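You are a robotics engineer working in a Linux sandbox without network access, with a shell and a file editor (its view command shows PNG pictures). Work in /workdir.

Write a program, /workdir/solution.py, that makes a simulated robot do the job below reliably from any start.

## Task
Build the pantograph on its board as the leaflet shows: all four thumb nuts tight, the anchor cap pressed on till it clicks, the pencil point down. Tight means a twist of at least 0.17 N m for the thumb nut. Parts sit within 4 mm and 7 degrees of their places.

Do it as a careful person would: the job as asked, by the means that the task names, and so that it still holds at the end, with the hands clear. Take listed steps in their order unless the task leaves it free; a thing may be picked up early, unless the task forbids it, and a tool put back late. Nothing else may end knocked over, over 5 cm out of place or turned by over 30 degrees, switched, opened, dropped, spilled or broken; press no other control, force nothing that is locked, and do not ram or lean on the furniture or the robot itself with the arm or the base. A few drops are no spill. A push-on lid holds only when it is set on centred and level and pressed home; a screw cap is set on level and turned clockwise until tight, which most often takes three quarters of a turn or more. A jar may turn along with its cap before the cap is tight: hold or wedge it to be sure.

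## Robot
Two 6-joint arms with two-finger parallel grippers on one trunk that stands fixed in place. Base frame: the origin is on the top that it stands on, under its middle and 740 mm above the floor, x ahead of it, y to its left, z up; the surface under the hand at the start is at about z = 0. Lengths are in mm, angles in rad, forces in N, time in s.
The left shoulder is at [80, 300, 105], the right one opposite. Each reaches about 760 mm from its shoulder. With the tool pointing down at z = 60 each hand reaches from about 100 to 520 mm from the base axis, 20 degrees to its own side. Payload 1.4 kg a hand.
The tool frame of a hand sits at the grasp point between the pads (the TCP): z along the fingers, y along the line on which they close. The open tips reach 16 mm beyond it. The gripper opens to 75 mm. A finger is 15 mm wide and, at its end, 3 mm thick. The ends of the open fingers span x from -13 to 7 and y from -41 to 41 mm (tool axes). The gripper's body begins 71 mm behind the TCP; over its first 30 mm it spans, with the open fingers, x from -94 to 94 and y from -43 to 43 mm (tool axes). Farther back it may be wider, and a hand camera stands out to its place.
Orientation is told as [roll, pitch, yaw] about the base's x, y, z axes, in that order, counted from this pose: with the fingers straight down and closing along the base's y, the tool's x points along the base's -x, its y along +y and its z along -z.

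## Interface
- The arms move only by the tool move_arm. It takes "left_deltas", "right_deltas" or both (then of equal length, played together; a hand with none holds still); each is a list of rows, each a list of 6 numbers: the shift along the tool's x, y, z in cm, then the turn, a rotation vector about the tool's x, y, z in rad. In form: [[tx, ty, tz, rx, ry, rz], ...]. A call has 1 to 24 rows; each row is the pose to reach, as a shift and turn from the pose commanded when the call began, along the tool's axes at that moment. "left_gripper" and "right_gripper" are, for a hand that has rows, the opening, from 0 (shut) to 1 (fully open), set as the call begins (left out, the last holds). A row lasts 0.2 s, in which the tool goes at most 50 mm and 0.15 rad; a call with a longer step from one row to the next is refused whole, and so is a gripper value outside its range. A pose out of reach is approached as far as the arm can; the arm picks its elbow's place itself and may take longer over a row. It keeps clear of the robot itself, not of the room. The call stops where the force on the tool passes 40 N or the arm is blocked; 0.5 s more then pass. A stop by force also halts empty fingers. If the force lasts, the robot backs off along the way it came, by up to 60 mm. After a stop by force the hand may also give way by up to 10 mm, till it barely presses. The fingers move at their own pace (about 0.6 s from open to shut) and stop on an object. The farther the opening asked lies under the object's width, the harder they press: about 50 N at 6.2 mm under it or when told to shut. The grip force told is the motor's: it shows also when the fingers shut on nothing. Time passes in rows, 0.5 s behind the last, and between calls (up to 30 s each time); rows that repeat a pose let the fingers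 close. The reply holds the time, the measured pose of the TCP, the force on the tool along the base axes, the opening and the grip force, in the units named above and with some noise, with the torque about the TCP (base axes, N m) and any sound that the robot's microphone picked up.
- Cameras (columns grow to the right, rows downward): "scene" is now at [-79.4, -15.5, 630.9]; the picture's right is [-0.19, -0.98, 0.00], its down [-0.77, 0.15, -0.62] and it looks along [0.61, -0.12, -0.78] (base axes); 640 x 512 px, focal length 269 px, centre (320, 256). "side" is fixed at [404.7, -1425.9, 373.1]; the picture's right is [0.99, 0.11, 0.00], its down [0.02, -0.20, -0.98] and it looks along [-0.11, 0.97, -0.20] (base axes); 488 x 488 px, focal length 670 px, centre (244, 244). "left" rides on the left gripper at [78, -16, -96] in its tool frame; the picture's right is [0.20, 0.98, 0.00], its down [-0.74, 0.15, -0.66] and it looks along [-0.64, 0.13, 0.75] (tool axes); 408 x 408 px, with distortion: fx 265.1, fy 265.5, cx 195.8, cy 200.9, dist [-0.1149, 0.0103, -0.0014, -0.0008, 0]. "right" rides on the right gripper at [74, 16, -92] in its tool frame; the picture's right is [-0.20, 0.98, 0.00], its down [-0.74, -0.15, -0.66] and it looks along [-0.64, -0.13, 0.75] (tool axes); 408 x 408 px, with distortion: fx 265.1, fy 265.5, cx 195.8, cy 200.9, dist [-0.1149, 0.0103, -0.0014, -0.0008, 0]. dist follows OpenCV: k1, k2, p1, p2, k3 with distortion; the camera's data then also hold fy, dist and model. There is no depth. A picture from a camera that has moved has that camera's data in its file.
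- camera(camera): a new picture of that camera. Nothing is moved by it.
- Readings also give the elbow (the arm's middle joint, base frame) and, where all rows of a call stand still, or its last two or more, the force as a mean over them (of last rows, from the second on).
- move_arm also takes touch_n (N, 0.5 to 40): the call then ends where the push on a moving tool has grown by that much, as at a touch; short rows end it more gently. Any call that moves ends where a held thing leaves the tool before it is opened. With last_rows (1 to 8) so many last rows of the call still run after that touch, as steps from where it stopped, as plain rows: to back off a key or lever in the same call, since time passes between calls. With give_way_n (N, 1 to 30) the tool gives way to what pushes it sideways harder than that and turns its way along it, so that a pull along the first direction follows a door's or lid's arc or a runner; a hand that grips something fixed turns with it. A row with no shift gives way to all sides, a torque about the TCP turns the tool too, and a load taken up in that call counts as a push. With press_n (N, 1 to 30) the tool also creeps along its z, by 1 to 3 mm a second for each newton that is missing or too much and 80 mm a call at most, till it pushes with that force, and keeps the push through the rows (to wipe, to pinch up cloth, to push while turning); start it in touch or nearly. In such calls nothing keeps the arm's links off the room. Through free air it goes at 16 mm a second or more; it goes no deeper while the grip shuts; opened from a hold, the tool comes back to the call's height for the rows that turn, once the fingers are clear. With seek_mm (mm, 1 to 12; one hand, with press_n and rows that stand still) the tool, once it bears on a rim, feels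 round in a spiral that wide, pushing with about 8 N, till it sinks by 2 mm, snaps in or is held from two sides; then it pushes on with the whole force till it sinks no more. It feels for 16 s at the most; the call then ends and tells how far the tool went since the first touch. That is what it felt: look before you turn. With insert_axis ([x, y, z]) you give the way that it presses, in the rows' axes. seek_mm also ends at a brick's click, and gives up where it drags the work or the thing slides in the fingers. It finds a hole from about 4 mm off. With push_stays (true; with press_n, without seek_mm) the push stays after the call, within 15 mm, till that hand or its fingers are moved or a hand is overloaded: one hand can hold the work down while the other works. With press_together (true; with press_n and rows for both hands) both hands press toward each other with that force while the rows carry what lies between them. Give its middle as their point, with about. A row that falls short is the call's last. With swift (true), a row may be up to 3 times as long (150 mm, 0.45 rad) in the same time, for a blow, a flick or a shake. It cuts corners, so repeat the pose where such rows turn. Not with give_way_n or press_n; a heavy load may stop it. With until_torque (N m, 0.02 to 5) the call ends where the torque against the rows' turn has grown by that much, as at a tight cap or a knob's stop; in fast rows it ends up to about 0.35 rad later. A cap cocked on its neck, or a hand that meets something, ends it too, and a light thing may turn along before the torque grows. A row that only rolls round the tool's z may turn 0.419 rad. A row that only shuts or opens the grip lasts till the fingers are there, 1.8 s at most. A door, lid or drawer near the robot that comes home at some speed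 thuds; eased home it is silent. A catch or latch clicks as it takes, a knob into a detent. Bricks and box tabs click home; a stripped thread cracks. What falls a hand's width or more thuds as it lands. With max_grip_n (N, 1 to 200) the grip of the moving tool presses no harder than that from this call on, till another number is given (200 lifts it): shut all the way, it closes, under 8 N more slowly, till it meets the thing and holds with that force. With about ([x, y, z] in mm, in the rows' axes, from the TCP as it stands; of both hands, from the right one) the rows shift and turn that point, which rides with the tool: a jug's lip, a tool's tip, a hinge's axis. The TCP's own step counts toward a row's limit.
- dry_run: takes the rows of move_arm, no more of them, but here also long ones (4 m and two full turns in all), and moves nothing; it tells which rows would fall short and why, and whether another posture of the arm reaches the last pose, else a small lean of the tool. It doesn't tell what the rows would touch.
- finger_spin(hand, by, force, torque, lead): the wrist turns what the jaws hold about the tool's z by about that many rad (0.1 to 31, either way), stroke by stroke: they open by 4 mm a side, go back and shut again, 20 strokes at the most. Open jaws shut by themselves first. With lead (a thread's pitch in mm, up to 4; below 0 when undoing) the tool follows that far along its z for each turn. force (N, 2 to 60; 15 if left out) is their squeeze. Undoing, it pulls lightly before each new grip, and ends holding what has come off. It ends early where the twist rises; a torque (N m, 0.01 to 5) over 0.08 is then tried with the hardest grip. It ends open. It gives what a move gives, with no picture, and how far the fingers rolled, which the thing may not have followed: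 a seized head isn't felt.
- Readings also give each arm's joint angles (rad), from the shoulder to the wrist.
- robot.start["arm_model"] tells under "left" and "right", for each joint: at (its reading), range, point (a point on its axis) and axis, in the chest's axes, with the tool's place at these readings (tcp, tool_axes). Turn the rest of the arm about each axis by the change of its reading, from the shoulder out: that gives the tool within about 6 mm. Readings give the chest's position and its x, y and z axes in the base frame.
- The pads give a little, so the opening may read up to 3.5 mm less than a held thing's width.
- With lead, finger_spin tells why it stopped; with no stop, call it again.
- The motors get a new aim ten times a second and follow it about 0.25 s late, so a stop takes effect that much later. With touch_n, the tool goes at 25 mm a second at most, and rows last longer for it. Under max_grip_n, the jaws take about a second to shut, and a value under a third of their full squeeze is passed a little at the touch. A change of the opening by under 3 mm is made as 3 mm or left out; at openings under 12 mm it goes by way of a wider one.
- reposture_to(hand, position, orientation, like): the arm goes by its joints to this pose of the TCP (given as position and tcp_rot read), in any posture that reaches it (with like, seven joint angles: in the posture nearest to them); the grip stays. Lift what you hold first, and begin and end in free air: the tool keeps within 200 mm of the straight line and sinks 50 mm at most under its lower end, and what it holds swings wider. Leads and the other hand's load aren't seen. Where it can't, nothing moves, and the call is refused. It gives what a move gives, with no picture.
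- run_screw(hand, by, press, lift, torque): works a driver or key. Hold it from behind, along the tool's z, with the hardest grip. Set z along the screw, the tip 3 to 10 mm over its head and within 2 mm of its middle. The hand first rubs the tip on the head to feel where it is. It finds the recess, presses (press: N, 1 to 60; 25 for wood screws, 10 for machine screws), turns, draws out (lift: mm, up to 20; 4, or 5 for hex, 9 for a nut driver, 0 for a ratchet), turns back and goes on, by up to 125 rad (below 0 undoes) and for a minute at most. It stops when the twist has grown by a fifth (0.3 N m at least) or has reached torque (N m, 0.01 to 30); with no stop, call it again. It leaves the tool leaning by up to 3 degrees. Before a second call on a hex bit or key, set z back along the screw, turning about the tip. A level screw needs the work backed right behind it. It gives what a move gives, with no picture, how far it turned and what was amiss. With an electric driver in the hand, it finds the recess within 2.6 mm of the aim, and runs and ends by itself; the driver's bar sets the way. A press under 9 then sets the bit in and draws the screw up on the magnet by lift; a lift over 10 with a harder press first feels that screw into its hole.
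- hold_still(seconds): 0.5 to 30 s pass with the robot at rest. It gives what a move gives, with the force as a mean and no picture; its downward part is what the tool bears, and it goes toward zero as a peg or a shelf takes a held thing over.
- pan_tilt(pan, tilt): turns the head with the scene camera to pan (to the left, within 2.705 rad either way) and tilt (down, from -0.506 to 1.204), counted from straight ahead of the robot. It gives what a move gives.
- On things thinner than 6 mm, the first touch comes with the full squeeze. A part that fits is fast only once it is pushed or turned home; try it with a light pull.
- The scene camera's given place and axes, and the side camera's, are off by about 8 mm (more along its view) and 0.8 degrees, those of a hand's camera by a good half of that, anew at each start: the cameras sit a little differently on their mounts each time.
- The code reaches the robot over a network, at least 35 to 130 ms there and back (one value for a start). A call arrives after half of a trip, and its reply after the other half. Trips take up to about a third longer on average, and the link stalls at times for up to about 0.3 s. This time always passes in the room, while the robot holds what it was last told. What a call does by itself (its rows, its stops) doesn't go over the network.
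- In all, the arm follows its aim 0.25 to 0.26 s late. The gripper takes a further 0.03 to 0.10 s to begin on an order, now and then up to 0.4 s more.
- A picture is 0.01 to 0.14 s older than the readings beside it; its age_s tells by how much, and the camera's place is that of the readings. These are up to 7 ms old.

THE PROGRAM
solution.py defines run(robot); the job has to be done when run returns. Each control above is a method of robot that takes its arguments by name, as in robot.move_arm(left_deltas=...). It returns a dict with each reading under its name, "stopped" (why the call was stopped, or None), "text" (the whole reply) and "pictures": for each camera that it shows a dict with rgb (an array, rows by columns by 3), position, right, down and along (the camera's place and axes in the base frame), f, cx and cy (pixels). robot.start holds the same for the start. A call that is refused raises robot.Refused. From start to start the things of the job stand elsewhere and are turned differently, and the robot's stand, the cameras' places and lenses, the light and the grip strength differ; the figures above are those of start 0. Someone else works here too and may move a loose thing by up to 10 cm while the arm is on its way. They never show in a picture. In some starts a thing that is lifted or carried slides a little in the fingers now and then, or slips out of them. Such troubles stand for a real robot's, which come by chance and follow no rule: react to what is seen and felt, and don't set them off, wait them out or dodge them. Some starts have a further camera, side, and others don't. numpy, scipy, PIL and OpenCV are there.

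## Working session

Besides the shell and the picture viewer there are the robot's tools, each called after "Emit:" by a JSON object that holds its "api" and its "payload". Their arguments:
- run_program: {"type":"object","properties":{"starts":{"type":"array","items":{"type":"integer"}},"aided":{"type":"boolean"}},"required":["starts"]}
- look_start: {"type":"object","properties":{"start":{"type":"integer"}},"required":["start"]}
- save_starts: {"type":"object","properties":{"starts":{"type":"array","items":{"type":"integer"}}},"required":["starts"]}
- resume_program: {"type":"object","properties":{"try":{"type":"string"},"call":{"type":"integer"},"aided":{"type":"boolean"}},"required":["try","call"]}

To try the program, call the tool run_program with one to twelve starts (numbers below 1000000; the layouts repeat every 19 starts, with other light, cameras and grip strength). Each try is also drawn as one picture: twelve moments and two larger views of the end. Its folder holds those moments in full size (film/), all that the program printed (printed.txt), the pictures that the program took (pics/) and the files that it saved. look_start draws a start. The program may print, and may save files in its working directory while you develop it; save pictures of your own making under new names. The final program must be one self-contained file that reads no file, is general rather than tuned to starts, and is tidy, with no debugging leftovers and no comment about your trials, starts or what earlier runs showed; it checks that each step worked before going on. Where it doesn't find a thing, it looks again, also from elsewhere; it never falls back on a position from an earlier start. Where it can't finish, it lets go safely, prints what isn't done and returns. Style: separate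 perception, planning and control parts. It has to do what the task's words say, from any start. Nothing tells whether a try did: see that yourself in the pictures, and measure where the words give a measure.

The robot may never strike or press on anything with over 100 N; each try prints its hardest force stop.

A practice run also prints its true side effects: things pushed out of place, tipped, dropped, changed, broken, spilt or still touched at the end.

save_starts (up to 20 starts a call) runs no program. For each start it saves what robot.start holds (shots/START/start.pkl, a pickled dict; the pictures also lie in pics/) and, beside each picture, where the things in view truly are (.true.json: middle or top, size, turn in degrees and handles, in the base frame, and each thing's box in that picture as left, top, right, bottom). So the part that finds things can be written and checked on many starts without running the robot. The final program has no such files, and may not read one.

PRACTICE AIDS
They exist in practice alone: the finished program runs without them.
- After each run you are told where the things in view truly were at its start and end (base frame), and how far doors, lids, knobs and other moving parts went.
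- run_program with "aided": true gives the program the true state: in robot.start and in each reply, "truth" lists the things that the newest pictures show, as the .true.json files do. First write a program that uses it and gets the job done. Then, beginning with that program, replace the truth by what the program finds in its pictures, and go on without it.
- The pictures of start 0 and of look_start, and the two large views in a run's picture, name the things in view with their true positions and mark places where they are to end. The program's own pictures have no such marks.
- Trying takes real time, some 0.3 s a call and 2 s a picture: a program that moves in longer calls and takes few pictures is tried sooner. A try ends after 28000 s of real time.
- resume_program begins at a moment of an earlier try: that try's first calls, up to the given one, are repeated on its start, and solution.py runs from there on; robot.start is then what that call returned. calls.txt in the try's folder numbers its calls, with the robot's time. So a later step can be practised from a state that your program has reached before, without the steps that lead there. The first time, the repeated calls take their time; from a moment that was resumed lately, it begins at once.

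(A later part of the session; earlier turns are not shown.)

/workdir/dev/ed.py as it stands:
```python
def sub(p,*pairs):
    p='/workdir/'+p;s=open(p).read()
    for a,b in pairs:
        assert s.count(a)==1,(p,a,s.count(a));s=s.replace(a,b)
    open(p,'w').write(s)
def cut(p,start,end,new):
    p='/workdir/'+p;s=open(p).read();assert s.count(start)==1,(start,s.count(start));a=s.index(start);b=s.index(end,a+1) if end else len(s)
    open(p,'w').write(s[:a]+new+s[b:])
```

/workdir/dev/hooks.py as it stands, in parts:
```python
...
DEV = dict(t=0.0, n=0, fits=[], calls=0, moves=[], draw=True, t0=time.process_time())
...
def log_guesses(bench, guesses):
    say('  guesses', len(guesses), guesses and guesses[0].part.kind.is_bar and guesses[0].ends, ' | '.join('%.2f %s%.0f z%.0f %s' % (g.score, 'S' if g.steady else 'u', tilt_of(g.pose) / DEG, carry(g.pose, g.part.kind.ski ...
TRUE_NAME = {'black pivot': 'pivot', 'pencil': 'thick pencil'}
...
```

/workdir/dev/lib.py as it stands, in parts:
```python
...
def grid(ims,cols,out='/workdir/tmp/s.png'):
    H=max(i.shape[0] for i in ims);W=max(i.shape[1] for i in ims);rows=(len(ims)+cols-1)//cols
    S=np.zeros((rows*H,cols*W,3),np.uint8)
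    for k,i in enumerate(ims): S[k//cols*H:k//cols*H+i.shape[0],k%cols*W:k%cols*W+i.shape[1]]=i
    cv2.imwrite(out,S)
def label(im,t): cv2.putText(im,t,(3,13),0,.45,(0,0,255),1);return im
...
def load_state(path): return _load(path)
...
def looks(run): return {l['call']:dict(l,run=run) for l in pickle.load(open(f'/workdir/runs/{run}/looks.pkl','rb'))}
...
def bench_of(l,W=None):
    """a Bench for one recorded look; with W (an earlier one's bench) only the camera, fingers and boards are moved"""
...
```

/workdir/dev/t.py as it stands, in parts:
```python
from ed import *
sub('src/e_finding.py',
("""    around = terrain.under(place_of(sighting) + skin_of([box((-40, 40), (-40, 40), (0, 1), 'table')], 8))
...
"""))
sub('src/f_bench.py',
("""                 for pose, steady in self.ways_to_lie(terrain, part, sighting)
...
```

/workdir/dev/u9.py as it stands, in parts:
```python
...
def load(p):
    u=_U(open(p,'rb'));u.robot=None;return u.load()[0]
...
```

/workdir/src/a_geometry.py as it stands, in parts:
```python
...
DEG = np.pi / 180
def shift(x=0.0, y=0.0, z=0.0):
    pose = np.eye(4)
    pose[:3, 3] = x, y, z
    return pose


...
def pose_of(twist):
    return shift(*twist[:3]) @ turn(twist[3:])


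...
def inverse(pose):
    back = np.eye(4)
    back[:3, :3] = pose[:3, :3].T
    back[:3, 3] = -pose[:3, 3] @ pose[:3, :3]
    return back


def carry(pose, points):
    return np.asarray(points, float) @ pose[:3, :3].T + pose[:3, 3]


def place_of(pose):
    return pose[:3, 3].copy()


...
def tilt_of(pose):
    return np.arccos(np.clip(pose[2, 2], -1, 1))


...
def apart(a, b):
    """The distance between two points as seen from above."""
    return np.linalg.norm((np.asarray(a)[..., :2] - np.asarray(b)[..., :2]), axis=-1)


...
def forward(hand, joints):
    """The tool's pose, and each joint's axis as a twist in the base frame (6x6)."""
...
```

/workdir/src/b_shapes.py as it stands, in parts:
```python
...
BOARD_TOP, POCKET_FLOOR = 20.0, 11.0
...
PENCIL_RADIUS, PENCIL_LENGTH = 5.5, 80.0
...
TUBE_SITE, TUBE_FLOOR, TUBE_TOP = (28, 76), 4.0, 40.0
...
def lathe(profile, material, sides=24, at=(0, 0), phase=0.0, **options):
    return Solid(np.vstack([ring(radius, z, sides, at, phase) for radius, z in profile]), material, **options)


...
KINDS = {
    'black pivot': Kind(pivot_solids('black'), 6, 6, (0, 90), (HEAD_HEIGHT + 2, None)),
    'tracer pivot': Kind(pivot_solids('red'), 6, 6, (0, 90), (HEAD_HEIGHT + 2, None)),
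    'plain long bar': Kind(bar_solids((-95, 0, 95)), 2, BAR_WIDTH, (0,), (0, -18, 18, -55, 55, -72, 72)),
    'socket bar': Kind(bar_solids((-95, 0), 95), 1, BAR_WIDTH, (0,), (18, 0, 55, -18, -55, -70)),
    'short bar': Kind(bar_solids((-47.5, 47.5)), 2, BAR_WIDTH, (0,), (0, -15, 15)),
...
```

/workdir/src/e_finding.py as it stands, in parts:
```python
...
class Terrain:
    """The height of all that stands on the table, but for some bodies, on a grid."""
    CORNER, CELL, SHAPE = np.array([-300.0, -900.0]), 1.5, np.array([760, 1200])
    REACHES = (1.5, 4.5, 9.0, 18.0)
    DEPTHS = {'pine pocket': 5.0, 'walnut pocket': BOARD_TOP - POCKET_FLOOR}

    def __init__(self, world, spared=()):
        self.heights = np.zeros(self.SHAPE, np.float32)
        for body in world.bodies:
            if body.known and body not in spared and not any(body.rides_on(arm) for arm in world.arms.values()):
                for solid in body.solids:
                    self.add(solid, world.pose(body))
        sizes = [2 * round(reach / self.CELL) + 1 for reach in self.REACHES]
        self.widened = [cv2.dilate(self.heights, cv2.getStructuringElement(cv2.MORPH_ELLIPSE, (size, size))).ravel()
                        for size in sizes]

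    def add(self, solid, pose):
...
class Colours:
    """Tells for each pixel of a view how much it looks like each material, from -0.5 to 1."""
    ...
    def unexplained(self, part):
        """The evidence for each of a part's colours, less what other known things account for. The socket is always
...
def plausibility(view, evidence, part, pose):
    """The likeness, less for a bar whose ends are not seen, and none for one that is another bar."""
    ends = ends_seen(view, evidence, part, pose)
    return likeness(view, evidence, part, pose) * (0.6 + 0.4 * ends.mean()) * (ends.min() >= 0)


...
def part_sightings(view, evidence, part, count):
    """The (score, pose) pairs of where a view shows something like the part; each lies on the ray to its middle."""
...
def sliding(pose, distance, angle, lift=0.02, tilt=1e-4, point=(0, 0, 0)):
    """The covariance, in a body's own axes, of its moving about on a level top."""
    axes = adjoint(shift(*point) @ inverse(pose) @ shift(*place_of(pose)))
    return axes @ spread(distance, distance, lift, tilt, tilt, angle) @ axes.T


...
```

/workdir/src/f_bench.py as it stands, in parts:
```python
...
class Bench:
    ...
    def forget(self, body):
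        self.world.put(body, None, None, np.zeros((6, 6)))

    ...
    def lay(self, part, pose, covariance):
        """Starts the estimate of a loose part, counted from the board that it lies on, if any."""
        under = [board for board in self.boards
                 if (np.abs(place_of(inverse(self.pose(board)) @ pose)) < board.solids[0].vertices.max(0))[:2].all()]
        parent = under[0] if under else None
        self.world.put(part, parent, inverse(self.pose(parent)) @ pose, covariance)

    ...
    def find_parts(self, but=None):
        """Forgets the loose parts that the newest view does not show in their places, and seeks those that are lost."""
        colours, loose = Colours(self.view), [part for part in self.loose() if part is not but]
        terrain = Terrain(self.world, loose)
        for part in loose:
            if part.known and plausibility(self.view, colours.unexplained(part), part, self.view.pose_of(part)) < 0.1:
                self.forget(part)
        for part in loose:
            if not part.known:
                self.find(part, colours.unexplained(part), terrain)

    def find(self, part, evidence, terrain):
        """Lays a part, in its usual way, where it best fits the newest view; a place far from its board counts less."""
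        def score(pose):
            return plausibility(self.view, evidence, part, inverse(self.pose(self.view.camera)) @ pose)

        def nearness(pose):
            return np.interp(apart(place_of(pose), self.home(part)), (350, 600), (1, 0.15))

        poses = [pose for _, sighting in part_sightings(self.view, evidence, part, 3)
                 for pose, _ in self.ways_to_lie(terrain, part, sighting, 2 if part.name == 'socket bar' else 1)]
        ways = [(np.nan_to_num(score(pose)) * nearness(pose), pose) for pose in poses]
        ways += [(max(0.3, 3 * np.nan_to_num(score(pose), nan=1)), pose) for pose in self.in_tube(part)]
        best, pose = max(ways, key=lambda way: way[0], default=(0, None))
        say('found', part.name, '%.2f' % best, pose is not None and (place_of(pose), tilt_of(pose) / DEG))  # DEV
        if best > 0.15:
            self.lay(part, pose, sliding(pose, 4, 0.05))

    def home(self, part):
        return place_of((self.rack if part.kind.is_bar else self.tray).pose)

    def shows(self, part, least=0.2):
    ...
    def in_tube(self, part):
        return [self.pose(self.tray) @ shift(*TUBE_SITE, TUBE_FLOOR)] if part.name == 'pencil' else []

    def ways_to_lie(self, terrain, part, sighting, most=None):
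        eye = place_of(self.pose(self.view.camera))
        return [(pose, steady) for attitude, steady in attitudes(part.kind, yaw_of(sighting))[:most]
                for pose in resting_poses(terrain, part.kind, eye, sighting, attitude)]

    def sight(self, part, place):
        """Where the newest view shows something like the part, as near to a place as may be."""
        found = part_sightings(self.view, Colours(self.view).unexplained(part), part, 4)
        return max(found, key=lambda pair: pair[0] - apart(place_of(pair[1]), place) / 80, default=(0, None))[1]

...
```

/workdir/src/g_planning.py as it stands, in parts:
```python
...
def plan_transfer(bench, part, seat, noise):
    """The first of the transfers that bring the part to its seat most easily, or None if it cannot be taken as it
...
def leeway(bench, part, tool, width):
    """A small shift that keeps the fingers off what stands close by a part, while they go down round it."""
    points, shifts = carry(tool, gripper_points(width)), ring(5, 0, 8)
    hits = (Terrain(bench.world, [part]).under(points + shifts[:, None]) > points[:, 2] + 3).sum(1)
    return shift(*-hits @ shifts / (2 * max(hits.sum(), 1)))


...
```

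View /workdir/tmp/s.png

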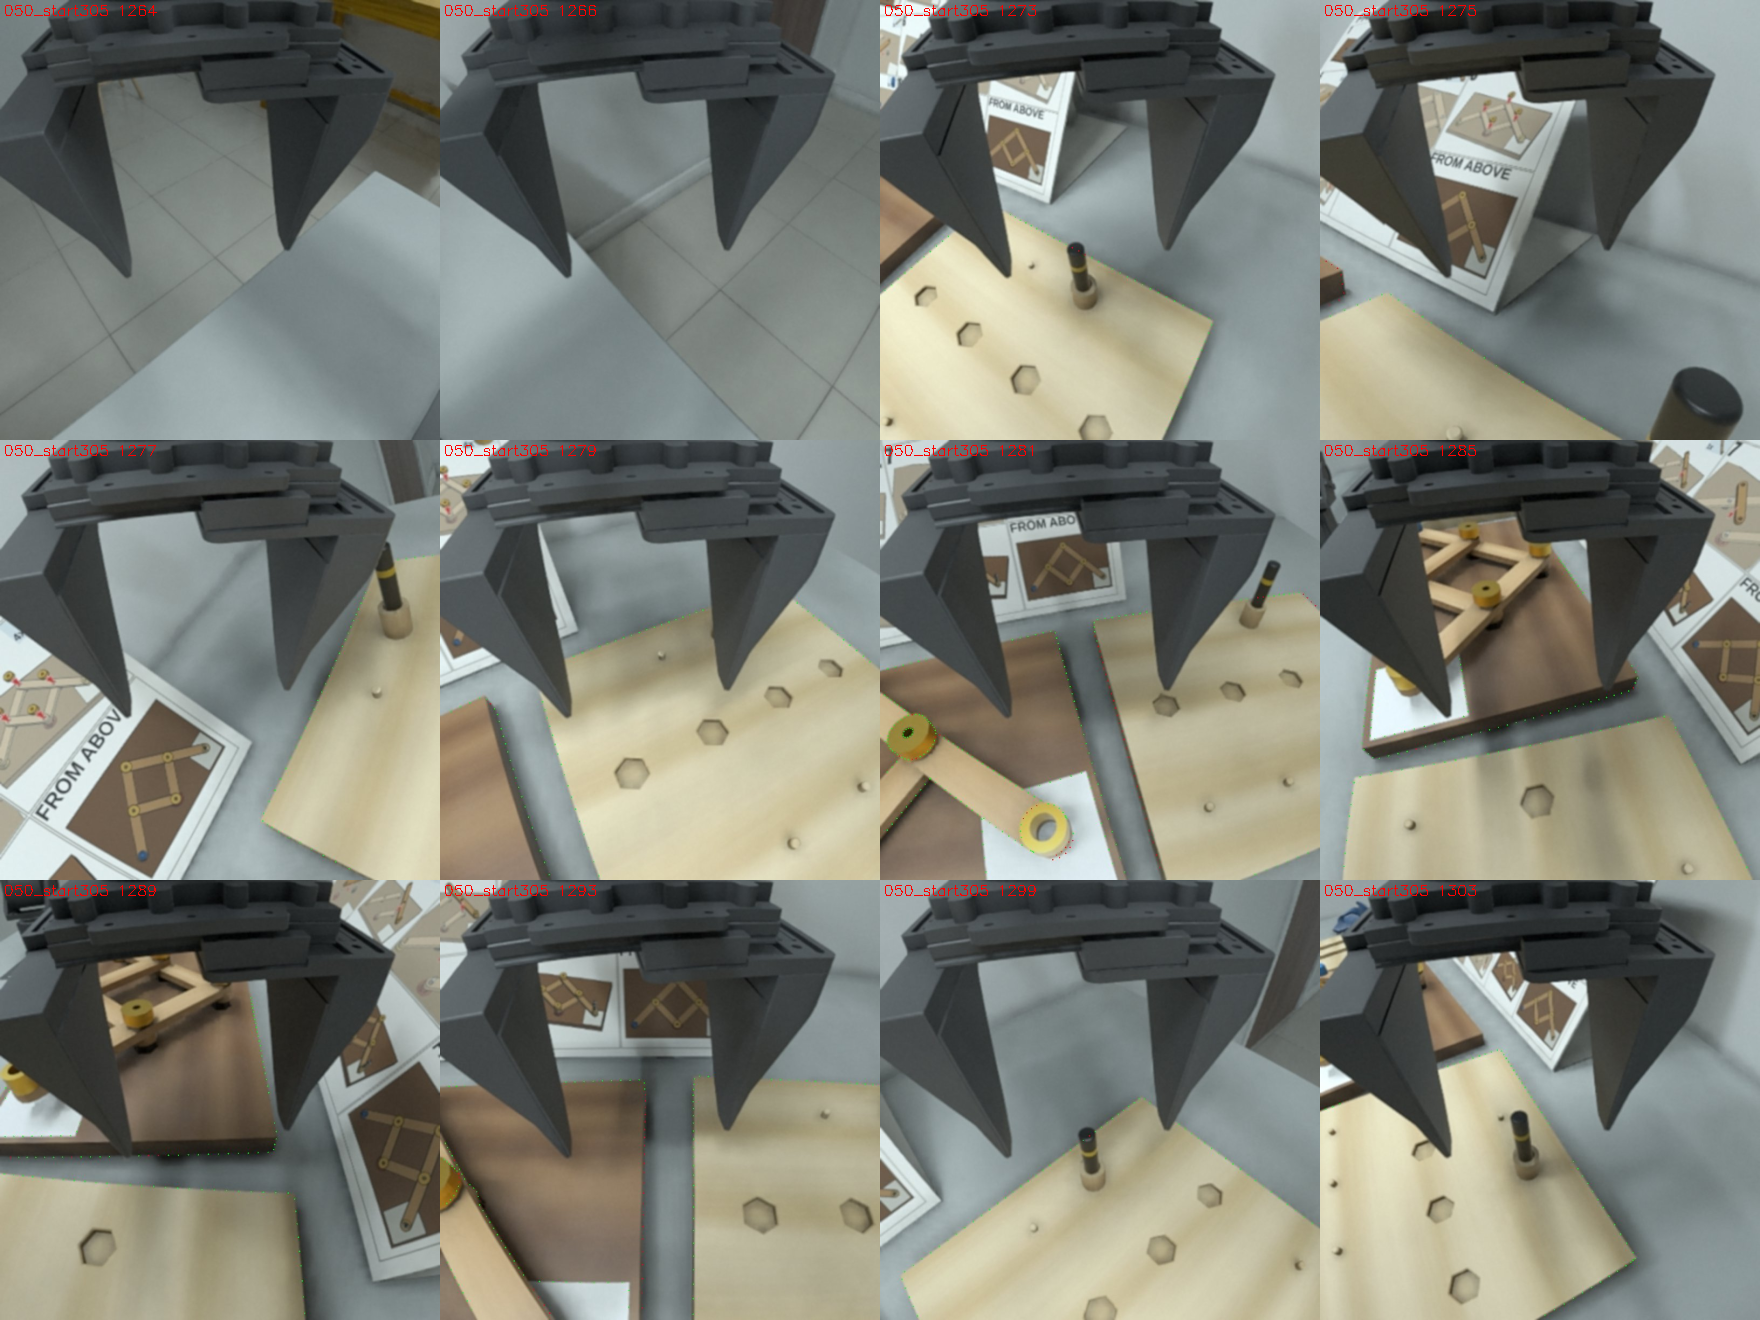

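```bash
cd /workdir/dev && for r in ../runs/04[58]_start* ../runs/050_start*; do n=$(grep -c 'found pencil' $r/log.txt); [ $n -gt 1 ] && echo $r $(grep 'found pencil' $r/log.txt | sed 's/np.float64//; s/array//; s/  */ /g' | cut -c1-70 | tr '\n' '|'); done; echo; ./lg 050_310 393 520 'offset|line up|look|drift' 200 | head -40; echo; ./lg 050_320 598 776 'offset|line up|look|drift' 200 | head -50
```

```text
../runs/045_start234 18.1 c9 found pencil 0.33 (([ 459.75, -434.81, 4. ]), (9.432556775788| 73.3 c28 found pencil 0.30 (([ 454.19, -430.92, 4. ]), (0.00023338648|
../runs/048_start212 17.1 c8 found pencil 0.30 (([ 353.65, -200.13, 4. ]), (0.000302162302| 226.8 c106 found pencil 0.30 (([ 366.04, -185.34, 4. ]), (0.001065286| 232.8 c110 found pencil 0.30 (([ 365.85, -185.76, 4. ]), (0.001682862|
../runs/050_start305 16.4 c8 found pencil 1.28 (([ 388.03, -266.46, 4. ]), (0.000169739992|1833.5 c945 found pencil 0.32 (([ 65.28, -582.7 , 5.3 ]), (90.0))|2507.6 c1270 found pencil 0.90 (([ 404.09, -258.7 , 4.04]), (0.0059207|2588.8 c1297 found pencil 0.87 (([ 404.36, -258.79, 4.04]), (0.0059436|
../runs/050_start318 16.3 c8 found pencil 1.19 (([ 383.44, -311.51, 4. ]), (0.000117243982| 221.6 c109 found pencil 0.30 (([ 392.94, -313.4 , 4. ]), (0.000752543| 288.9 c146 found pencil 0.30 (([ 392.19, -312.15, 4. ]), (0.000811651|

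 399.9 c246 guesses 4 [1. 1. 0. 0. 1. 1.] 0.96 S0 z25 [((0.94), 0.86)] | 0.90 u2 z24 [((0.94), 0.86)] | -0.27 S0 z25 [((0.48), -0.14)] | -0.35 u7 z14 [((0.47), -0.17)]
 408.3 c249 guesses 4 [2. 2. 0. 1. 2. 2.] 0.97 S0 z26 [((0.94), 0.86), ((0.97), 0.86)] | 0.90 u0 z26 [((0.94), 0.86), ((0.96), 0.86)] | -0.30 S1 z23 [((0.48), -0.14), ((0.37), -0.16)] | -0.34 u9 z13 [
 413.1 c251 guesses 4 [3. 3. 1. 1. 3. 2.] 0.98 S0 z25 [((0.94), 0.86), ((0.97), 0.86), ((0.97), 0.92)] | 0.92 u0 z25 [((0.94), 0.86), ((0.96), 0.86), ((0.97), 0.91)] | -0.31 S1 z23 [((0.48), -0.14), (
 413.1 c251 ADOPTED socket bar true-est [0.5 0.5] low 26.0/26.0 tilt 0/0
 413.1 c251 PLAN socket bar cost 10.2 take 2.2 direct inf left relay grip [18. 0. 17.5] lean -0 q [-0.21 0.37 0.14 -0.49 -0.01 -1.39] [-1.31 0.34 0.28 -0.61 -0.01 -0.26]
 426.4 c259 before grip true-est [0.3 0.3] low 26.0/25.6 tilt 0/0 aside [0. 0. 0.] left [ 0.8 0.3 -0.27]
 428.9 c261 gripped 21.1 54.9
 428.9 c261 in hand [ 0.65 0.68 -0.36 3.87 -0.84 -2.74]
 430.9 c263 grip check [-0.07 -0.02 -0.25 2.21 -4.12 -2.19] true-est [0.4 0. ] low 44.0/43.5 tilt 1/0
 438.1 c266 grip check [-0.55 -0.02 0.65 0.26 7.85 -0.07] true-est [-0. -1.] low 24.0/24.2 tilt 1/0
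 441.5 c268 set down true-est [ 0.2 -0.2] low 0.0/-0.2 tilt 1/0
 445.6 c271 CHECKPOINT 271 cpu 63
 448.4 c273 guesses 4 [1. 1. 0. 0. 1. 0.] 0.92 S0 z-0 [((0.88), 0.84)] | 0.91 u6 z-2 [((0.96), 0.87)] | -0.13 u19 z-14 [((0.82), -0.09)] | -0.22 S0 z0 [((0.52), -0.08)]
 455.1 c275 guesses 4 [2. 2. 1. 0. 2. 0.] 0.92 S0 z-1 [((0.88), 0.84), ((0.86), 0.88)] | 0.89 u1 z-1 [((0.96), 0.87), ((0.86), 0.88)] | -0.24 S0 z0 [((0.52), -0.08), ((0.46), -0.1)] | -0.26 u17 z-9 [(
 458.6 c277 guesses 4 [2. 3. 1. 1. 2. 1.] 0.91 S0 z-1 [((0.88), 0.84), ((0.86), 0.88), ((0.87), 0.77)] | 0.87 u1 z-2 [((0.96), 0.87), ((0.86), 0.88), ((0.88), 0.77)] | -0.13 u15 z-5 [((0.82), -0.09), 
 458.6 c277 ADOPTED socket bar true-est [ 0.1 -0.6] low 0.0/-0.1 tilt 0/0
 458.6 c277 PLAN socket bar cost 2.5 take 1.9 direct 2.5 right final grip [18. 0. 17.5] lean -0 q [ 1.35 0.4 0.17 -0.61 0.01 0.19] [ 0.55 0.35 0.11 -0.48 -0. 0.11]
 492.0 c290 before grip true-est [ 1.4 -1. ] low 0.0/-0.8 tilt 0/0 aside [0. 0. 0.] left [-0.5 0.29 0.27]
 494.7 c292 gripped 20.8 55.0
 494.7 c292 in hand [-0.52 0.15 0.38 3.08 -0.57 -2.69]
 496.7 c294 grip check [-0.23 0.06 0.52 4.71 -1.08 1.38] true-est [ 1.8 -1. ] low 19.0/18.7 tilt 0/0
 502.4 c297 grip check [0.36 0.02 0.11 0.45 0.06 0.59] true-est [-0.8 -0.1] low 73.0/72.5 tilt 0/0
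 515.4 c309 sunk 1.5 None
 519.9 c314 SEATED socket bar [ 0.5 -0.42 -0.08 1.57 -0.64 -0.32] true-est [-0.5 -0.7] low 37.0/36.8 tilt 0/0
 519.9 c314 CHECKPOINT 314 cpu 70
 519.9 c314 DONE socket bar from the top to the pencil place 0
 519.9 c314 CHECKPOINT 314 cpu 70

 631.9 c358 guesses 2 [1. 1. 1. 1. 1. 1.] 0.97 S0 z25 [((0.92), 0.9)] | 0.89 u2 z21 [((0.92), 0.86)]
 638.4 c360 guesses 2 [2. 2. 2. 2. 2. 2.] 0.99 S0 z25 [((0.92), 0.9), ((0.96), 0.94)] | 0.92 u1 z25 [((0.92), 0.86), ((0.97), 0.93)]
 638.4 c360 ADOPTED short bar true-est [0.4 2.8] low 26.0/26.0 tilt 0/0
 638.4 c360 PINCH short bar cost 5.3 left width 43 from [177. 310.82 29.98] axis [ 0. -0. 1.] y [ 0.94 -0.18 -0.3 ] z [-0.31 -0.03 -0.95] to [115. 30. 4.]
 677.7 c373 before grip true-est [0.1 0.7] low 26.0/25.2 tilt 0/0 aside [0. 0. 0.] left [ 0.23 0.21 -0.92]
 680.5 c375 pinched 22.0 57.0
 699.8 c384 guesses 2 [1. 1. 1. 1. 1. 1.] 0.94 S0 z-0 [((0.9), 0.87)] | 0.90 u4 z-0 [((0.92), 0.87)]
 707.1 c386 guesses 2 [2. 2. 2. 2. 2. 1.] 0.92 S0 z-1 [((0.9), 0.87), ((0.92), 0.76)] | 0.87 u1 z-1 [((0.92), 0.87), ((0.93), 0.77)]
 707.1 c386 ADOPTED short bar true-est [ 0.1 -1. ] low 0.0/-0.0 tilt 0/0
 707.1 c386 PLAN short bar cost 2.4 take 2.0 direct 2.4 right final grip [ 0. 0. 17.5] lean -0 q [ 1.49 0.46 0.09 -0.58 -0.02 0.54] [ 1.02 0.59 -0.26 -0.36 -0.02 -0.09]
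 743.5 c400 before grip true-est [0.6 0. ] low 0.0/-0.6 tilt 0/0 aside [0. 0. 0.] left [-0.11 0.27 -0.02]
 746.1 c402 gripped 20.9 57.2
 746.1 c402 in hand [-0.1 0.37 0.02 5.58 1.29 -5.64]
 748.1 c404 grip check [ 0.07 -0.06 -0.03 -2.06 -8.26 2.78] true-est [ 0.4 -0. ] low 19.0/17.2 tilt 0/0
 754.2 c407 grip check [-0.21 0. 0.19 -3.5 13.68 1.1 ] true-est [0.4 1.4] low 76.0/75.9 tilt 0/0
 771.3 c421 sunk 1.5 None
 776.0 c426 SEATED short bar [-1.29 0.51 -0.17 -5.92 -2.37 1.31] true-est [0. 1.] low 37.0/36.6 tilt 0/0
 776.0 c426 CHECKPOINT 426 cpu 104
 776.0 c426 DONE short bar from the left to the tracer place 0
 776.0 c426 CHECKPOINT 426 cpu 104
```

```bash
cd /workdir/dev && ./lg 050_318 195 230 'offset|line up' 200 | head -20; echo; ./lg 050_319 100 175 'offset|line up' 200 | head -30; echo; ./lg 050_304 1839 1925 'offset|line up' 200 | head -30
```

```text
 207.0 c102 SETBACK the bar board is no longer where it was
 221.6 c109 found pencil 0.30 (([ 392.94, -313.4 , 4. ]), (0.0007525437173816237))
 221.6 c109 found black pivot 0.39 (([ 312.16, -203.55, 12.9 ]), (0.0))
 221.6 c109 look 109 s: finger 77 q0.71 d0.0/1; finger 78 q0.71 d0.1/1; !bar_board 38 q0.08 d2.5/4; !bar_board 78 q0.46 d6.3/8; bar_board 76 q0.55 d7.6/19; !bar_board 38 q0.08 d2.5/4; !bar_board 77 q0
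 228.8 c111 look 111 r: pivot_board 64 q0.97 d1.0/2; board 30 q0.96 d2.4/1
 228.8 c111 guesses 12 False 0.98 S0 z13 [((0.88), 0.84)] | 0.95 S0 z13 [((0.81), 0.85)] | 0.92 S0 z18 [((0.77), 0.82)] | 0.90 S0 z13 [((0.75), 0.81)]

 103.0 c49 CHECKPOINT 49 cpu 23
 106.2 c51 look 51 r: 
 106.2 c51 guesses 12 False 0.93 S0 z-0 [((0.89), 0.74)] | 0.93 S0 z-0 [((0.88), 0.74)] | 0.90 S0 z0 [((0.81), 0.75)] | 0.87 S90 z-0 [((0.8), 0.83)]
 117.1 c54 look 54 r: board 26 q0.96 d3.2/7
 117.1 c54 guesses 12 False 0.98 S0 z0 [((0.89), 0.74), ((0.97), 0.86)] | 0.98 S0 z0 [((0.88), 0.74), ((0.97), 0.86)] | 0.97 S0 z0 [((0.81), 0.75), ((0.97), 0.87)] | 0.87 u1 z0 [((0.9), 0.75), ((0.97)
 117.1 c54 ADOPTED black pivot true-est [0.8 1.6] low 0.0/0.0 tilt 0/0
 117.1 c54 PLAN black pivot cost 0.7 take 0.4 direct 0.7 left final grip [ 0. 0. 36.] lean -0 q [-1.45 0.45 0.05 -0.45 -0.03 -0.37] [-0.32 0.37 0.14 -0.45 -0.02 0.18]
 145.1 c62 MOVED pivot board [ 0.45 11.05 0.22 4.21 1.67 -8.2 ]
 145.1 c62 look 62 l: black_pivot 33 q0.97 d0.5/7; finger 54 q0.98 d0.0/0; finger 51 q0.98 d0.3/2; !pivot_board 38 q0.18 d2.5/5; !pivot_board 106 q0.15 d7.8/8; pivot_board 95 q0.82 d16.4/13; pivot_boa
 145.1 c62 MOVED black pivot [-4.81 7.25 0.16 -1.96 -5.16 32.25]
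 145.1 c62 drift 8.4
 145.1 c62 SETBACK the black pivot is no longer where it was
 165.2 c70 look 70 r: !black_pivot 35 q0.13 d4.9/8; !black_pivot 35 q0.13 d4.8/6; black_pivot 35 q0.97 d11.4/28; black_pivot 35 q0.97 d0.2/2; pivot_board 14 q0.92 d6.2/4
 165.2 c70 guesses 12 False 0.86 S0 z-0 [((0.84), 0.64)] | 0.86 S0 z0 [((0.84), 0.64)] | 0.85 S0 z0 [((0.83), 0.63)] | 0.80 u128 z-5 [((0.86), 0.74)]

1849.2 c973 found thumb nut 0.49 (([ 425.53, -328.37, 0. ]), (0.0))
1849.2 c973 look 973 s: board 136 q0.92 d0.9/0; bar_board 90 q0.87 d0.4/0; pivot_board 86 q0.89 d0.6/1
1857.5 c976 look 976 r: pivot_board 39 q0.95 d0.2/0; board 14 q0.93 d0.5/1
1857.5 c976 guesses 12 False 1.00 S0 z-0 [((0.95), 0.94)] | 0.96 u1 z0 [((0.98), 0.93)] | 0.95 u0 z0 [((0.95), 0.94)] | 0.95 u1 z0 [((0.95), 0.94)]
1865.0 c978 look 978 r: pivot_board 34 q0.96 d0.7/2
1865.0 c978 guesses 12 False 0.99 S0 z-1 [((0.95), 0.94), ((0.89), 0.93)] | 0.94 u2 z-1 [((0.98), 0.93), ((0.92), 0.93)] | 0.94 u1 z-1 [((0.95), 0.94), ((0.94), 0.93)] | 0.93 u2 z-1 [((0.95), 0.93), (
1865.0 c978 ADOPTED thumb nut true-est [ 0.5 -1.5] low 0.0/-0.0 tilt 0/0
1865.0 c978 found anchor cap 0.00 False
1865.0 c978 PLAN thumb nut cost 4.1 take 2.2 direct 4.1 right final grip [-1.25 0. 19.59] lean -6 q [-0.05 0.48 0.06 -0.68 0.02 0.04] [ 1.07 0.05 0.41 -0.54 0.13 1.24]
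1870.4 c980 look 980 r: thumb_nut 46 q0.90 d0.5/1; pivot_board 32 q0.97 d0.5/1
1870.4 c980 drift 0.7
1872.6 c982 look 982 r: thumb_nut 42 q0.92 d1.1/1; pivot_board 29 q0.97 d0.5/1; thumb_nut 41 q0.91 d0.3/1
1872.6 c982 drift 0.8
1874.7 c984 look 984 r: pivot_board 26 q0.96 d0.2/1; thumb_nut 40 q0.90 d0.3/1
1883.0 c991 look 991 r: pivot_board 26 q0.96 d0.3/1; thumb_nut 40 q0.90 d0.3/1
1883.0 c991 before grip true-est [ 0. -0.7] low 0.0/-0.2 tilt 0/0 aside [0. 0. 0.] left [ 2.04 -1.16 5.92]
1883.0 c991 SETBACK the fingers do not get down round the thumb nut
1890.4 c996 look 996 r: pivot_board 36 q0.88 d0.3/0
1890.4 c996 guesses 12 False 0.99 S0 z-0 [((0.93), 0.93)] | 0.94 u1 z0 [((0.95), 0.93)] | 0.94 u1 z0 [((0.95), 0.93)] | 0.94 u0 z0 [((0.95), 0.93)]
1897.5 c998 look 998 r: pivot_board 33 q0.97 d0.4/1
1897.5 c998 guesses 12 False 0.99 S0 z-0 [((0.93), 0.93), ((0.93), 0.93)] | 0.94 u1 z-1 [((0.95), 0.93), ((0.96), 0.93)] | 0.94 u0 z-1 [((0.95), 0.93), ((0.96), 0.93)] | 0.93 u1 z-1 [((0.95), 0.93), (
1897.5 c998 ADOPTED thumb nut true-est [ 0.3 -0.6] low 0.0/-0.0 tilt 0/0
1897.5 c998 found anchor cap 0.00 False
1897.5 c998 PLAN thumb nut cost 5.0 take 3.1 direct 5.0 right final grip [-1.25 0. 19.59] lean -6 q [-0.05 0.48 0.06 -0.68 0.02 0.04] [ 1.08 0.05 0.41 -0.54 0.13 1.24]
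1902.8 c1000 look 1000 r: thumb_nut 46 q0.91 d0.3/0; pivot_board 31 q0.97 d0.2/1
1902.8 c1000 drift 0.1
1905.0 c1002 look 1002 r: thumb_nut 42 q0.95 d0.2/1; pivot_board 30 q0.97 d0.1/1; thumb_nut 41 q0.93 d0.2/2
1905.0 c1002 drift 0.1
1907.2 c1004 look 1004 r: pivot_board 26 q0.96 d0.2/1; thumb_nut 39 q0.88 d0.4/1
1914.5 c1011 look 1011 r: pivot_board 26 q0.96 d0.4/1; thumb_nut 39 q0.88 d0.2/0
```

```bash
cd /workdir/dev && ./lg 050_318 170 300 'offset|line up|guesses' 420 | head -24; ./lg 050_304 1905 1935 'offset|line up|guesses' 200 | head -12; cat > u10.py <<'E'
from lib import *
ims=[]
for run,cs in(('050_start304',(980,984,991,1011)),('050_start318',(109,))):
    for c in cs: ims.append(label(cv2.resize(cv2.imread(f'/workdir/runs/{run}/o{c:04d}.jpg'),(560,560) if c!=109 else (700,560)),f'{run} {c}'))
f=sorted(glob.glob('/workdir/runs/050_start318/pics/10[12]_*.png')); print(f)
ims+=[label(cv2.resize(cv2.imread(x)[::-1,::-1].copy(),(560,560)),x[-15:]) for x in f[:1]]
grid(ims,3)
M=pickle.load(open('/workdir/runs/050_start304/moves.pkl','rb'))
for m in M:
    if 1872<m[0]<1884: print('%.1f'%m[0],m[1],place_of(forward(m[1],m[5])[0]),m[6])
E
python u10.py
```

```text
 170.9 c88 sunk 3.5 None
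 170.9 c89 look 89 r: board 30 q0.71 d0.4/1
 175.1 c93 look 93 r: board 59 q0.77 d0.6/1; black_pivot 23 q0.85 d0.4/7
 175.1 c93 SEATED black pivot [-0.22 -0.03 -0.03 -1.01 -5.65 -0.72] true-est [-0.1 0.5] low 11.0/11.0 tilt 0/0
 175.1 c93 CHECKPOINT 93 cpu 34
 175.1 c93 DONE pivot in the top pocket 0
 175.1 c93 CHECKPOINT 93 cpu 34
 193.8 c98 MOVED pantograph board [ 5.35 -0.07 -0.01 1.45 0.55 1.22]
 193.8 c98 look 98 l: finger 78 q0.86 d0.1/1; finger 78 q0.78 d0.1/1; !board 27 q0.17 d2.5/3; !board 31 q0.15 d2.5/3; board 25 q0.96 d6.4/5; board 25 q0.96 d0.3/1; !bar_board 47 q0.33 d5.0/9; bar_board 147 q0.74 d5.1/4; bar_board 145 q0.78 d5.5/10
 207.0 c102 SETBACK the bar board is no longer where it was
 221.6 c109 found pencil 0.30 (([ 392.94, -313.4 , 4. ]), (0.0007525437173816237))
 221.6 c109 found black pivot 0.39 (([ 312.16, -203.55, 12.9 ]), (0.0))
 221.6 c109 look 109 s: finger 77 q0.71 d0.0/1; finger 78 q0.71 d0.1/1; !bar_board 38 q0.08 d2.5/4; !bar_board 78 q0.46 d6.3/8; bar_board 76 q0.55 d7.6/19; !bar_board 38 q0.08 d2.5/4; !bar_board 77 q0.10 d1.2/1; !bar_board 77 q0.53 d7.7/19; board 150 q0.98 d4.5/2; bar_board 65 q0.98 d0.2/0; pivot_board 78 q0.98 d0.2/0
 228.8 c111 look 111 r: pivot_board 64 q0.97 d1.0/2; board 30 q0.96 d2.4/1
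 236.8 c113 look 113 r: pivot_board 60 q0.98 d0.9/2; board 31 q0.89 d1.0/2
 236.8 c113 ADOPTED black pivot true-est [ 0.3 -0.2] low 13.0/13.0 tilt 0/0
 236.8 c113 PLAN black pivot cost 1.3 take 0.9 direct 1.3 right final grip [ 0. 0. 36.] lean -0 q [ 0.33 0.19 0.35 -0.56 0.02 -0.26] [ 0.84 0.49 -0.06 -0.46 0.02 0.17]
 243.7 c115 look 115 r: black_pivot 32 q0.84 d0.1/3; pivot_board 47 q0.96 d1.4/3; board 41 q0.98 d0.3/1
 243.7 c115 drift 0.1
 246.0 c117 look 117 r: black_pivot 28 q0.86 d0.2/8; pivot_board 38 q0.92 d0.5/1; board 35 q0.94 d0.1/0; black_pivot 30 q0.86 d0.2/14
 246.0 c117 drift 0.1
 248.4 c119 look 119 r: pivot_board 33 q0.91 d0.3/1; board 31 q0.94 d0.2/0; black_pivot 18 q0.83 d0.2/5
 249.8 c121 look 121 r: pivot_board 33 q0.94 d0.5/1; board 29 q0.95 d0.1/0; black_pivot 23 q0.91 d0.2/6
 249.8 c121 before grip true-est [ 0.4 -0.1] low 13.0/12.9 tilt 0/0 aside [0. 0. 0.] left [0.68 0.07 0.32]
1905.0 c1002 look 1002 r: thumb_nut 42 q0.95 d0.2/1; pivot_board 30 q0.97 d0.1/1; thumb_nut 41 q0.93 d0.2/2
1905.0 c1002 drift 0.1
1907.2 c1004 look 1004 r: pivot_board 26 q0.96 d0.2/1; thumb_nut 39 q0.88 d0.4/1
1914.5 c1011 look 1011 r: pivot_board 26 q0.96 d0.4/1; thumb_nut 39 q0.88 d0.2/0
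1914.5 c1011 before grip true-est [ 0.2 -0.5] low 0.0/0.1 tilt 0/0 aside [0. 0. 0.] left [ 0.2 -0.06 1.44]
1916.7 c1013 gripped 22.2 50.6
1916.7 c1013 in hand [ 0.45 -0.16 1.62 2.21 0.74 2.21]
1918.7 c1015 look 1015 r: pivot_board 28 q0.97 d0.2/1; thumb_nut 32 q0.85 d1.1/7
1918.7 c1015 grip check [-0.65 -0.03 -0.47 -6.04 0.44 54.3 ] true-est [-0.3 -0.5] low 17.0/17.0 tilt 1/0
1926.8 c1018 look 1018 r: board 50 q0.96 d0.6/2; plain_long_bar 63 q0.95 d0.8/2; short_bar 31 q0.97 d0.8/0; short_bar 40 q0.98 d0.2/0; thumb_nut 52 q0.92 d0.2/0; thumb_nut 31 q0.97 d0.6/8
1926.8 c1018 grip check [-0.23 -0.08 -0. -4.13 5.83 34.87] true-est [-0.2 -0.5] low 76.0/75.2 tilt 1/0
1928.8 c1020 look 1020 r: board 52 q0.94 d0.6/1; plain_long_bar 58 q0.97 d0.6/2; short_bar 32 q0.97 d0.5/1; short_bar 36 q0.69 d0.2/1; thumb_nut 52 q0.89 d0.2/0
['/workdir/runs/050_start318/pics/102_right.png']
1872.6 right [ 433.5 -315.5   45.8] [-0.9  -0.4   0.5   0.03  0.02  0.03]
1874.7 right [ 436.4 -313.3   28.1] [-0.7  -1.3   1.7   0.11 -0.1   0.02]
1876.2 right [ 436.3 -314.1   27.9] [-1.4  -0.8   1.2   0.09 -0.16  0.02]
1877.6 right [ 436.2 -314.5   27.7] [-2.9   0.5   2.3   0.12 -0.3   0.  ]
1878.9 right [ 436.2 -314.5   27.6] [-0.8  -1.1   0.8   0.07 -0.02  0.01]
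1880.3 right [ 436.2 -314.6   27.5] [-2.3   0.1   1.6   0.08 -0.12  0.  ]
1881.7 right [ 436.2 -314.9   27.6] [-2.1   0.8   2.6   0.07 -0.29  0.03]
1883.0 right [ 436.2 -315.    27.5] [-1.4   0.2   2.    0.07 -0.29 -0.01]
```

View /workdir/tmp/s.png

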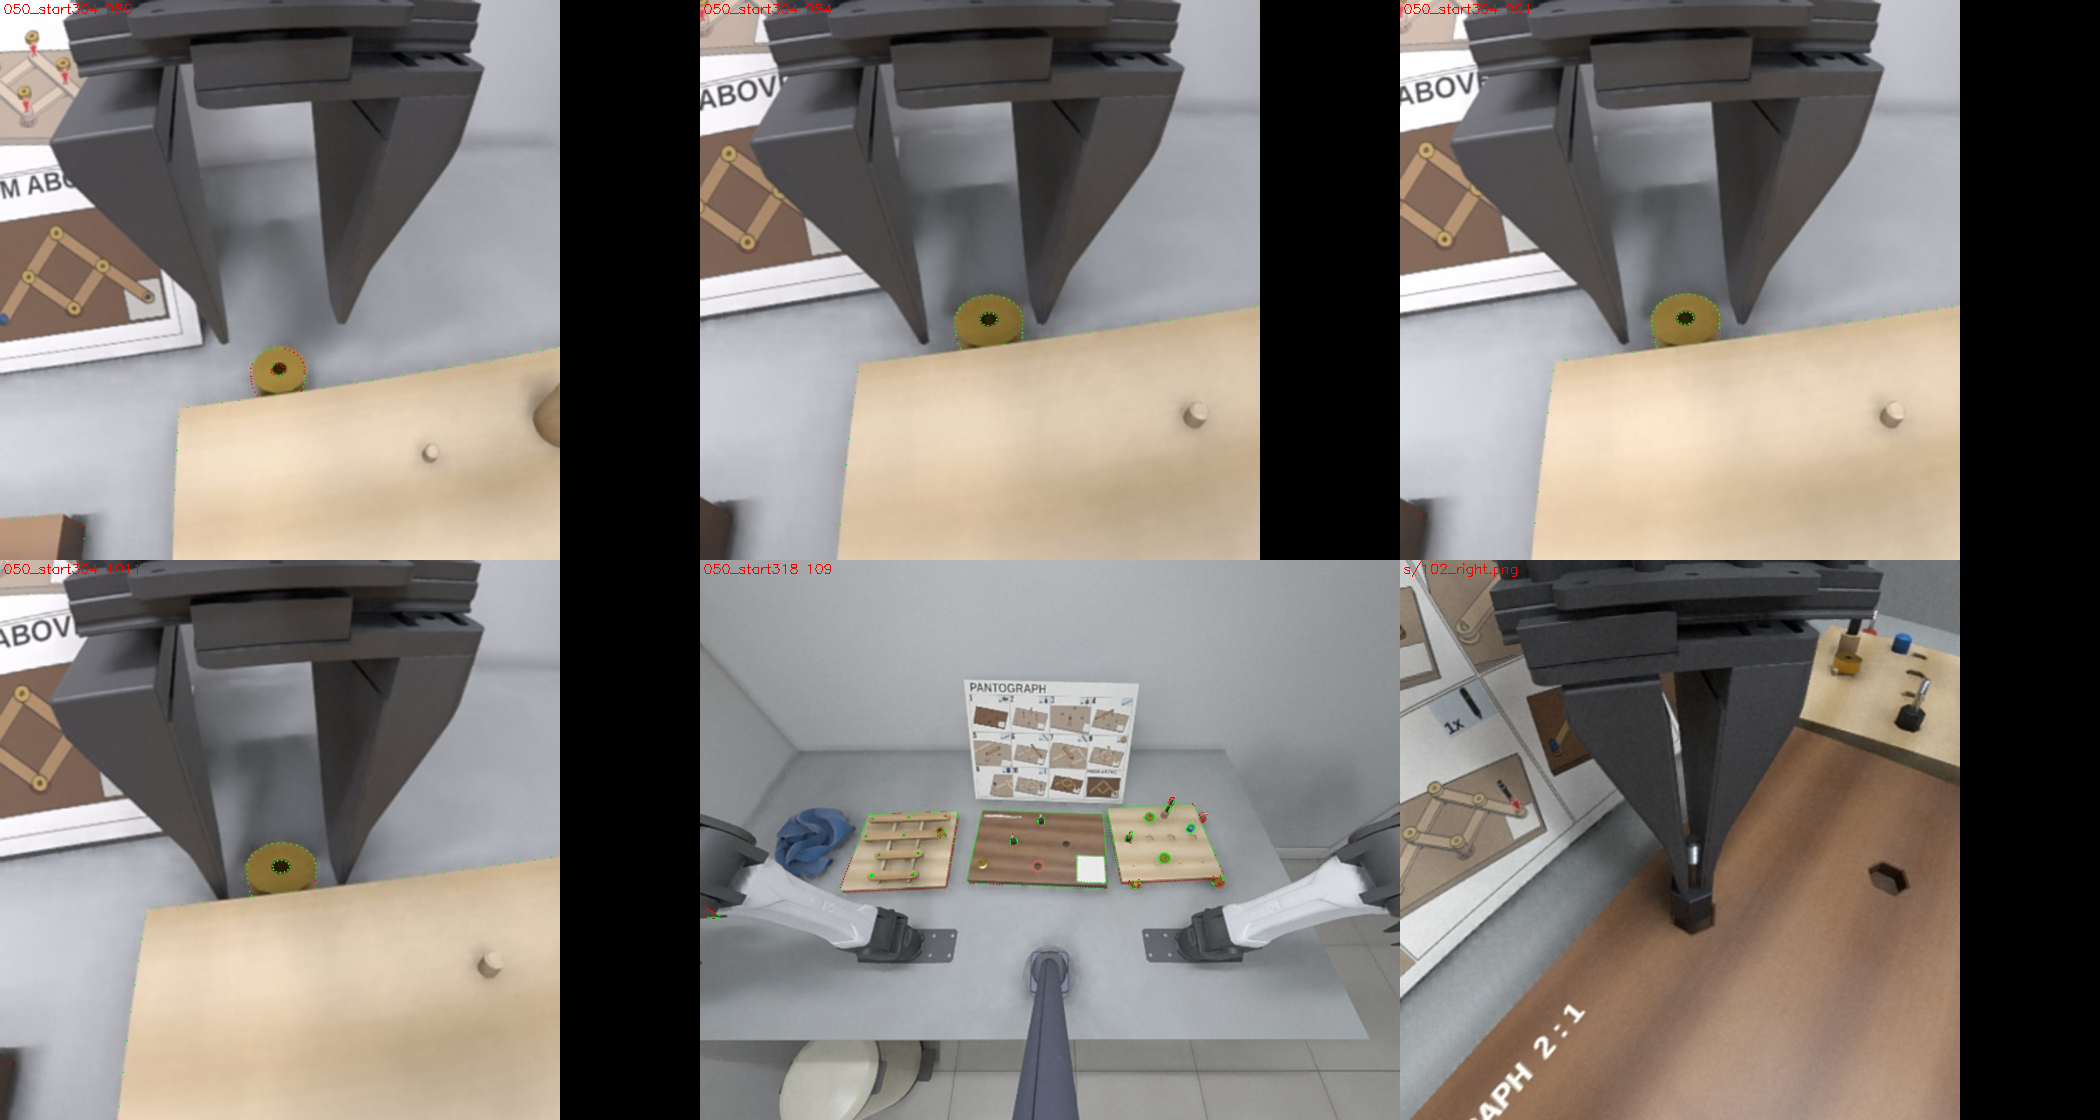

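```bash
cd /workdir && cat > /tmp/e4.py <<'E'
from ed import *
sub('src/e_finding.py',
 ('''    """The height of all that stands on the table, but for some bodies, on a grid."""
''', '''    """The height of all that stands on the table, but for some bodies, on a grid. The pencil is slim and easily
    overlooked, so its place in its tube always counts as taken."""
'''),
 ("""    DEPTHS = {'pine pocket': 5.0, 'walnut pocket': BOARD_TOP - POCKET_FLOOR}
""", """    DEPTHS = {'pine pocket': 5.0, 'walnut pocket': BOARD_TOP - POCKET_FLOOR}
    PENCIL_ROOM = lathe([(PENCIL_RADIUS, 0), (PENCIL_RADIUS, TUBE_FLOOR + PENCIL_LENGTH)], 'black', 12, TUBE_SITE)
"""),
 ("""                for solid in body.solids:
                    self.add(solid, world.pose(body))
""", """                for solid in body.solids + [self.PENCIL_ROOM] * (body.name == 'pivot board'):
                    self.add(solid, world.pose(body))
"""))
cut('src/f_bench.py', '    def find(self, part, evidence, terrain):', '    def home(self, part):', '''    def find(self, part, evidence, terrain):
        """Lays a part, in its usual way, where it best fits the newest view; a place far from its board counts less."""
        def nearness(pose):
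            return np.interp(apart(place_of(pose), self.home(part)), (350, 600), (1, 0.15))

        poses = [pose for _, sighting in part_sightings(self.view, evidence, part, 3)
                 for pose, _ in self.ways_to_lie(terrain, part, sighting, 2 if part.name == 'socket bar' else 1)]
        ways = [(np.nan_to_num(self.credit(part, evidence, pose)) * nearness(pose), pose) for pose in poses]
        ways += [(max(0.4, 3 * np.nan_to_num(self.credit(part, evidence, pose), nan=1)), pose)
                 for pose in self.in_tube(part)]
        best, pose = max(ways, key=lambda way: way[0], default=(0, None))
        say('found', part.name, '%.2f' % best, pose is not None and (place_of(pose), tilt_of(pose) / DEG))  # DEV
        if best > 0.15:
            self.lay(part, pose, sliding(pose, 4, 0.05))

    def credit(self, part, evidence, pose):
        """How plausible the newest view makes a pose of the part."""
        return plausibility(self.view, evidence, part, inverse(self.pose(self.view.camera)) @ pose)

''')
sub('src/f_bench.py',
 ("""            if part.known and plausibility(self.view, colours.unexplained(part), part, self.view.pose_of(part)) < 0.1:
""", """            if part.known and self.credit(part, colours.unexplained(part), self.pose(part)) < 0.1:
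"""),
 ("""        found = part_sightings(self.view, Colours(self.view).unexplained(part), part, 4)
""", """        evidence = Colours(self.view).unexplained(part)
        found = part_sightings(self.view, evidence, part, 4)
        found += [(1.0, shift(0, 0, TUBE_TOP) @ pose) for pose in self.in_tube(part)
                  if self.credit(part, evidence, pose) > 0.2]
"""))
E
PYTHONPATH=/workdir/dev python /tmp/e4.py && cd dev && cat > u11.py <<'E'
from lib import *
def say(*a): pass
# every hand view in which the tube is in sight: what sight() says, with the pencil there and after it has gone
for run in ('050_start305','050_start318','050_start320','048_start212'):
    L=looks(run); there=[];gone=[]
    for c in sorted(L):
        l=L[c]
        if not l['hand'] or c<30: continue
        k=[j for j,b in enumerate(l['bodies']) if b[0]=='pencil'][0]
        T=[p for n,p,_ in l['bodies'] if n=='pivot board'][0]; cam=l['bodies'][l['cam']][1]
        p=carry(inverse(cam)@T,(*TUBE_SITE,60))
        if not(40<p[2]<260 and np.abs(p[:2]).max()<0.6*p[2]): continue
        if c%3 and c not in(1273,1277,1281) and c<max(L)-26: continue
        B=bench_of(l); B.world.arms={}; pen=B.world.bodies[k]; out=l['held']==k or (pen.known and pen.parent is B.board)
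        if not out: B.forget(pen)
        else:
            pen=B.world.add('pencil',KINDS['pencil'].solids)
        v=B.credit(pen,Colours(B.view).unexplained(pen),B.in_tube(pen)[0])
        (gone if out else there).append((c,round(float(v),2)))
    print(run,'there',there,'\n   gone',gone)
fs=sorted(glob.glob('/workdir/runs/050_start305/state*.pkl'),key=lambda f:int(f.split('state')[1][:-4]))
for run in ('050_start305','050_start316','050_start306','050_start320','050_start310','050_start307'):
    fs=sorted(glob.glob(f'/workdir/runs/{run}/state*.pkl'),key=lambda f:int(f.split('state')[1][:-4]))
    B=load_state(fs[-3]); pen=B.parts[0]; P=B.in_tube(pen)[0]; B.lay(pen,P,np.zeros((6,6)))
    t=plan_transfer(B,pen,B.steps[-1],0); print(run,fs[-3][-14:],t.hand.name,t.final,place_of(t.grip),place_of(leeway(B,pen,t.source@t.grip,25)))
E
python u11.py
```

```text
050_start305 there [(72, 0.76), (75, 0.77), (108, 0.87), (537, nan), (732, 0.71), (741, 0.75), (1273, 0.67), (1277, 0.73), (1281, 0.8), (1299, 0.77), (1305, 0.62), (1311, 0.65)] 
   gone []
050_start318 there [(63, 0.6), (66, 0.67), (111, nan), (117, 0.68), (351, 0.59), (357, 0.79), (531, nan), (537, nan), (1212, 0.68), (1218, 0.69), (1293, 0.76)] 
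   gone []
050_start320 there [(42, 0.38), (48, 0.47), (84, nan), (96, 0.86), (102, 0.83), (138, 0.84), (144, 0.85), (183, 0.81), (432, nan), (435, nan), (444, nan), (990, 0.79), (996, 0.52), (1005, 0.61), (1257, 0.82), (1260, 0.73), (1266, 0.82)] 
   gone []
048_start212 there [(69, 0.85), (120, 0.73), (123, 0.44), (132, 0.47), (171, nan), (183, nan), (717, 0.71), (891, nan), (1167, 0.77), (1170, 0.82), (1176, 0.84)] 
   gone [(1182, 0.13)]
050_start305 /state1260.pkl right True [-1.25  0.   76.59] [0. 0. 0.]
050_start316 /state1302.pkl right True [-1.25  0.   76.59] [0. 0. 0.]
050_start306 /state1380.pkl right True [-2.49  0.   77.  ] [0. 0. 0.]
050_start320 /state1252.pkl right True [ 0.  0. 76.] [0. 0. 0.]
050_start310 /state1294.pkl right True [-1.25  0.   76.59] [0. 0. 0.]
050_start307 /state1167.pkl right True [-2.49  0.   77.  ] [0. 0. 0.]
```

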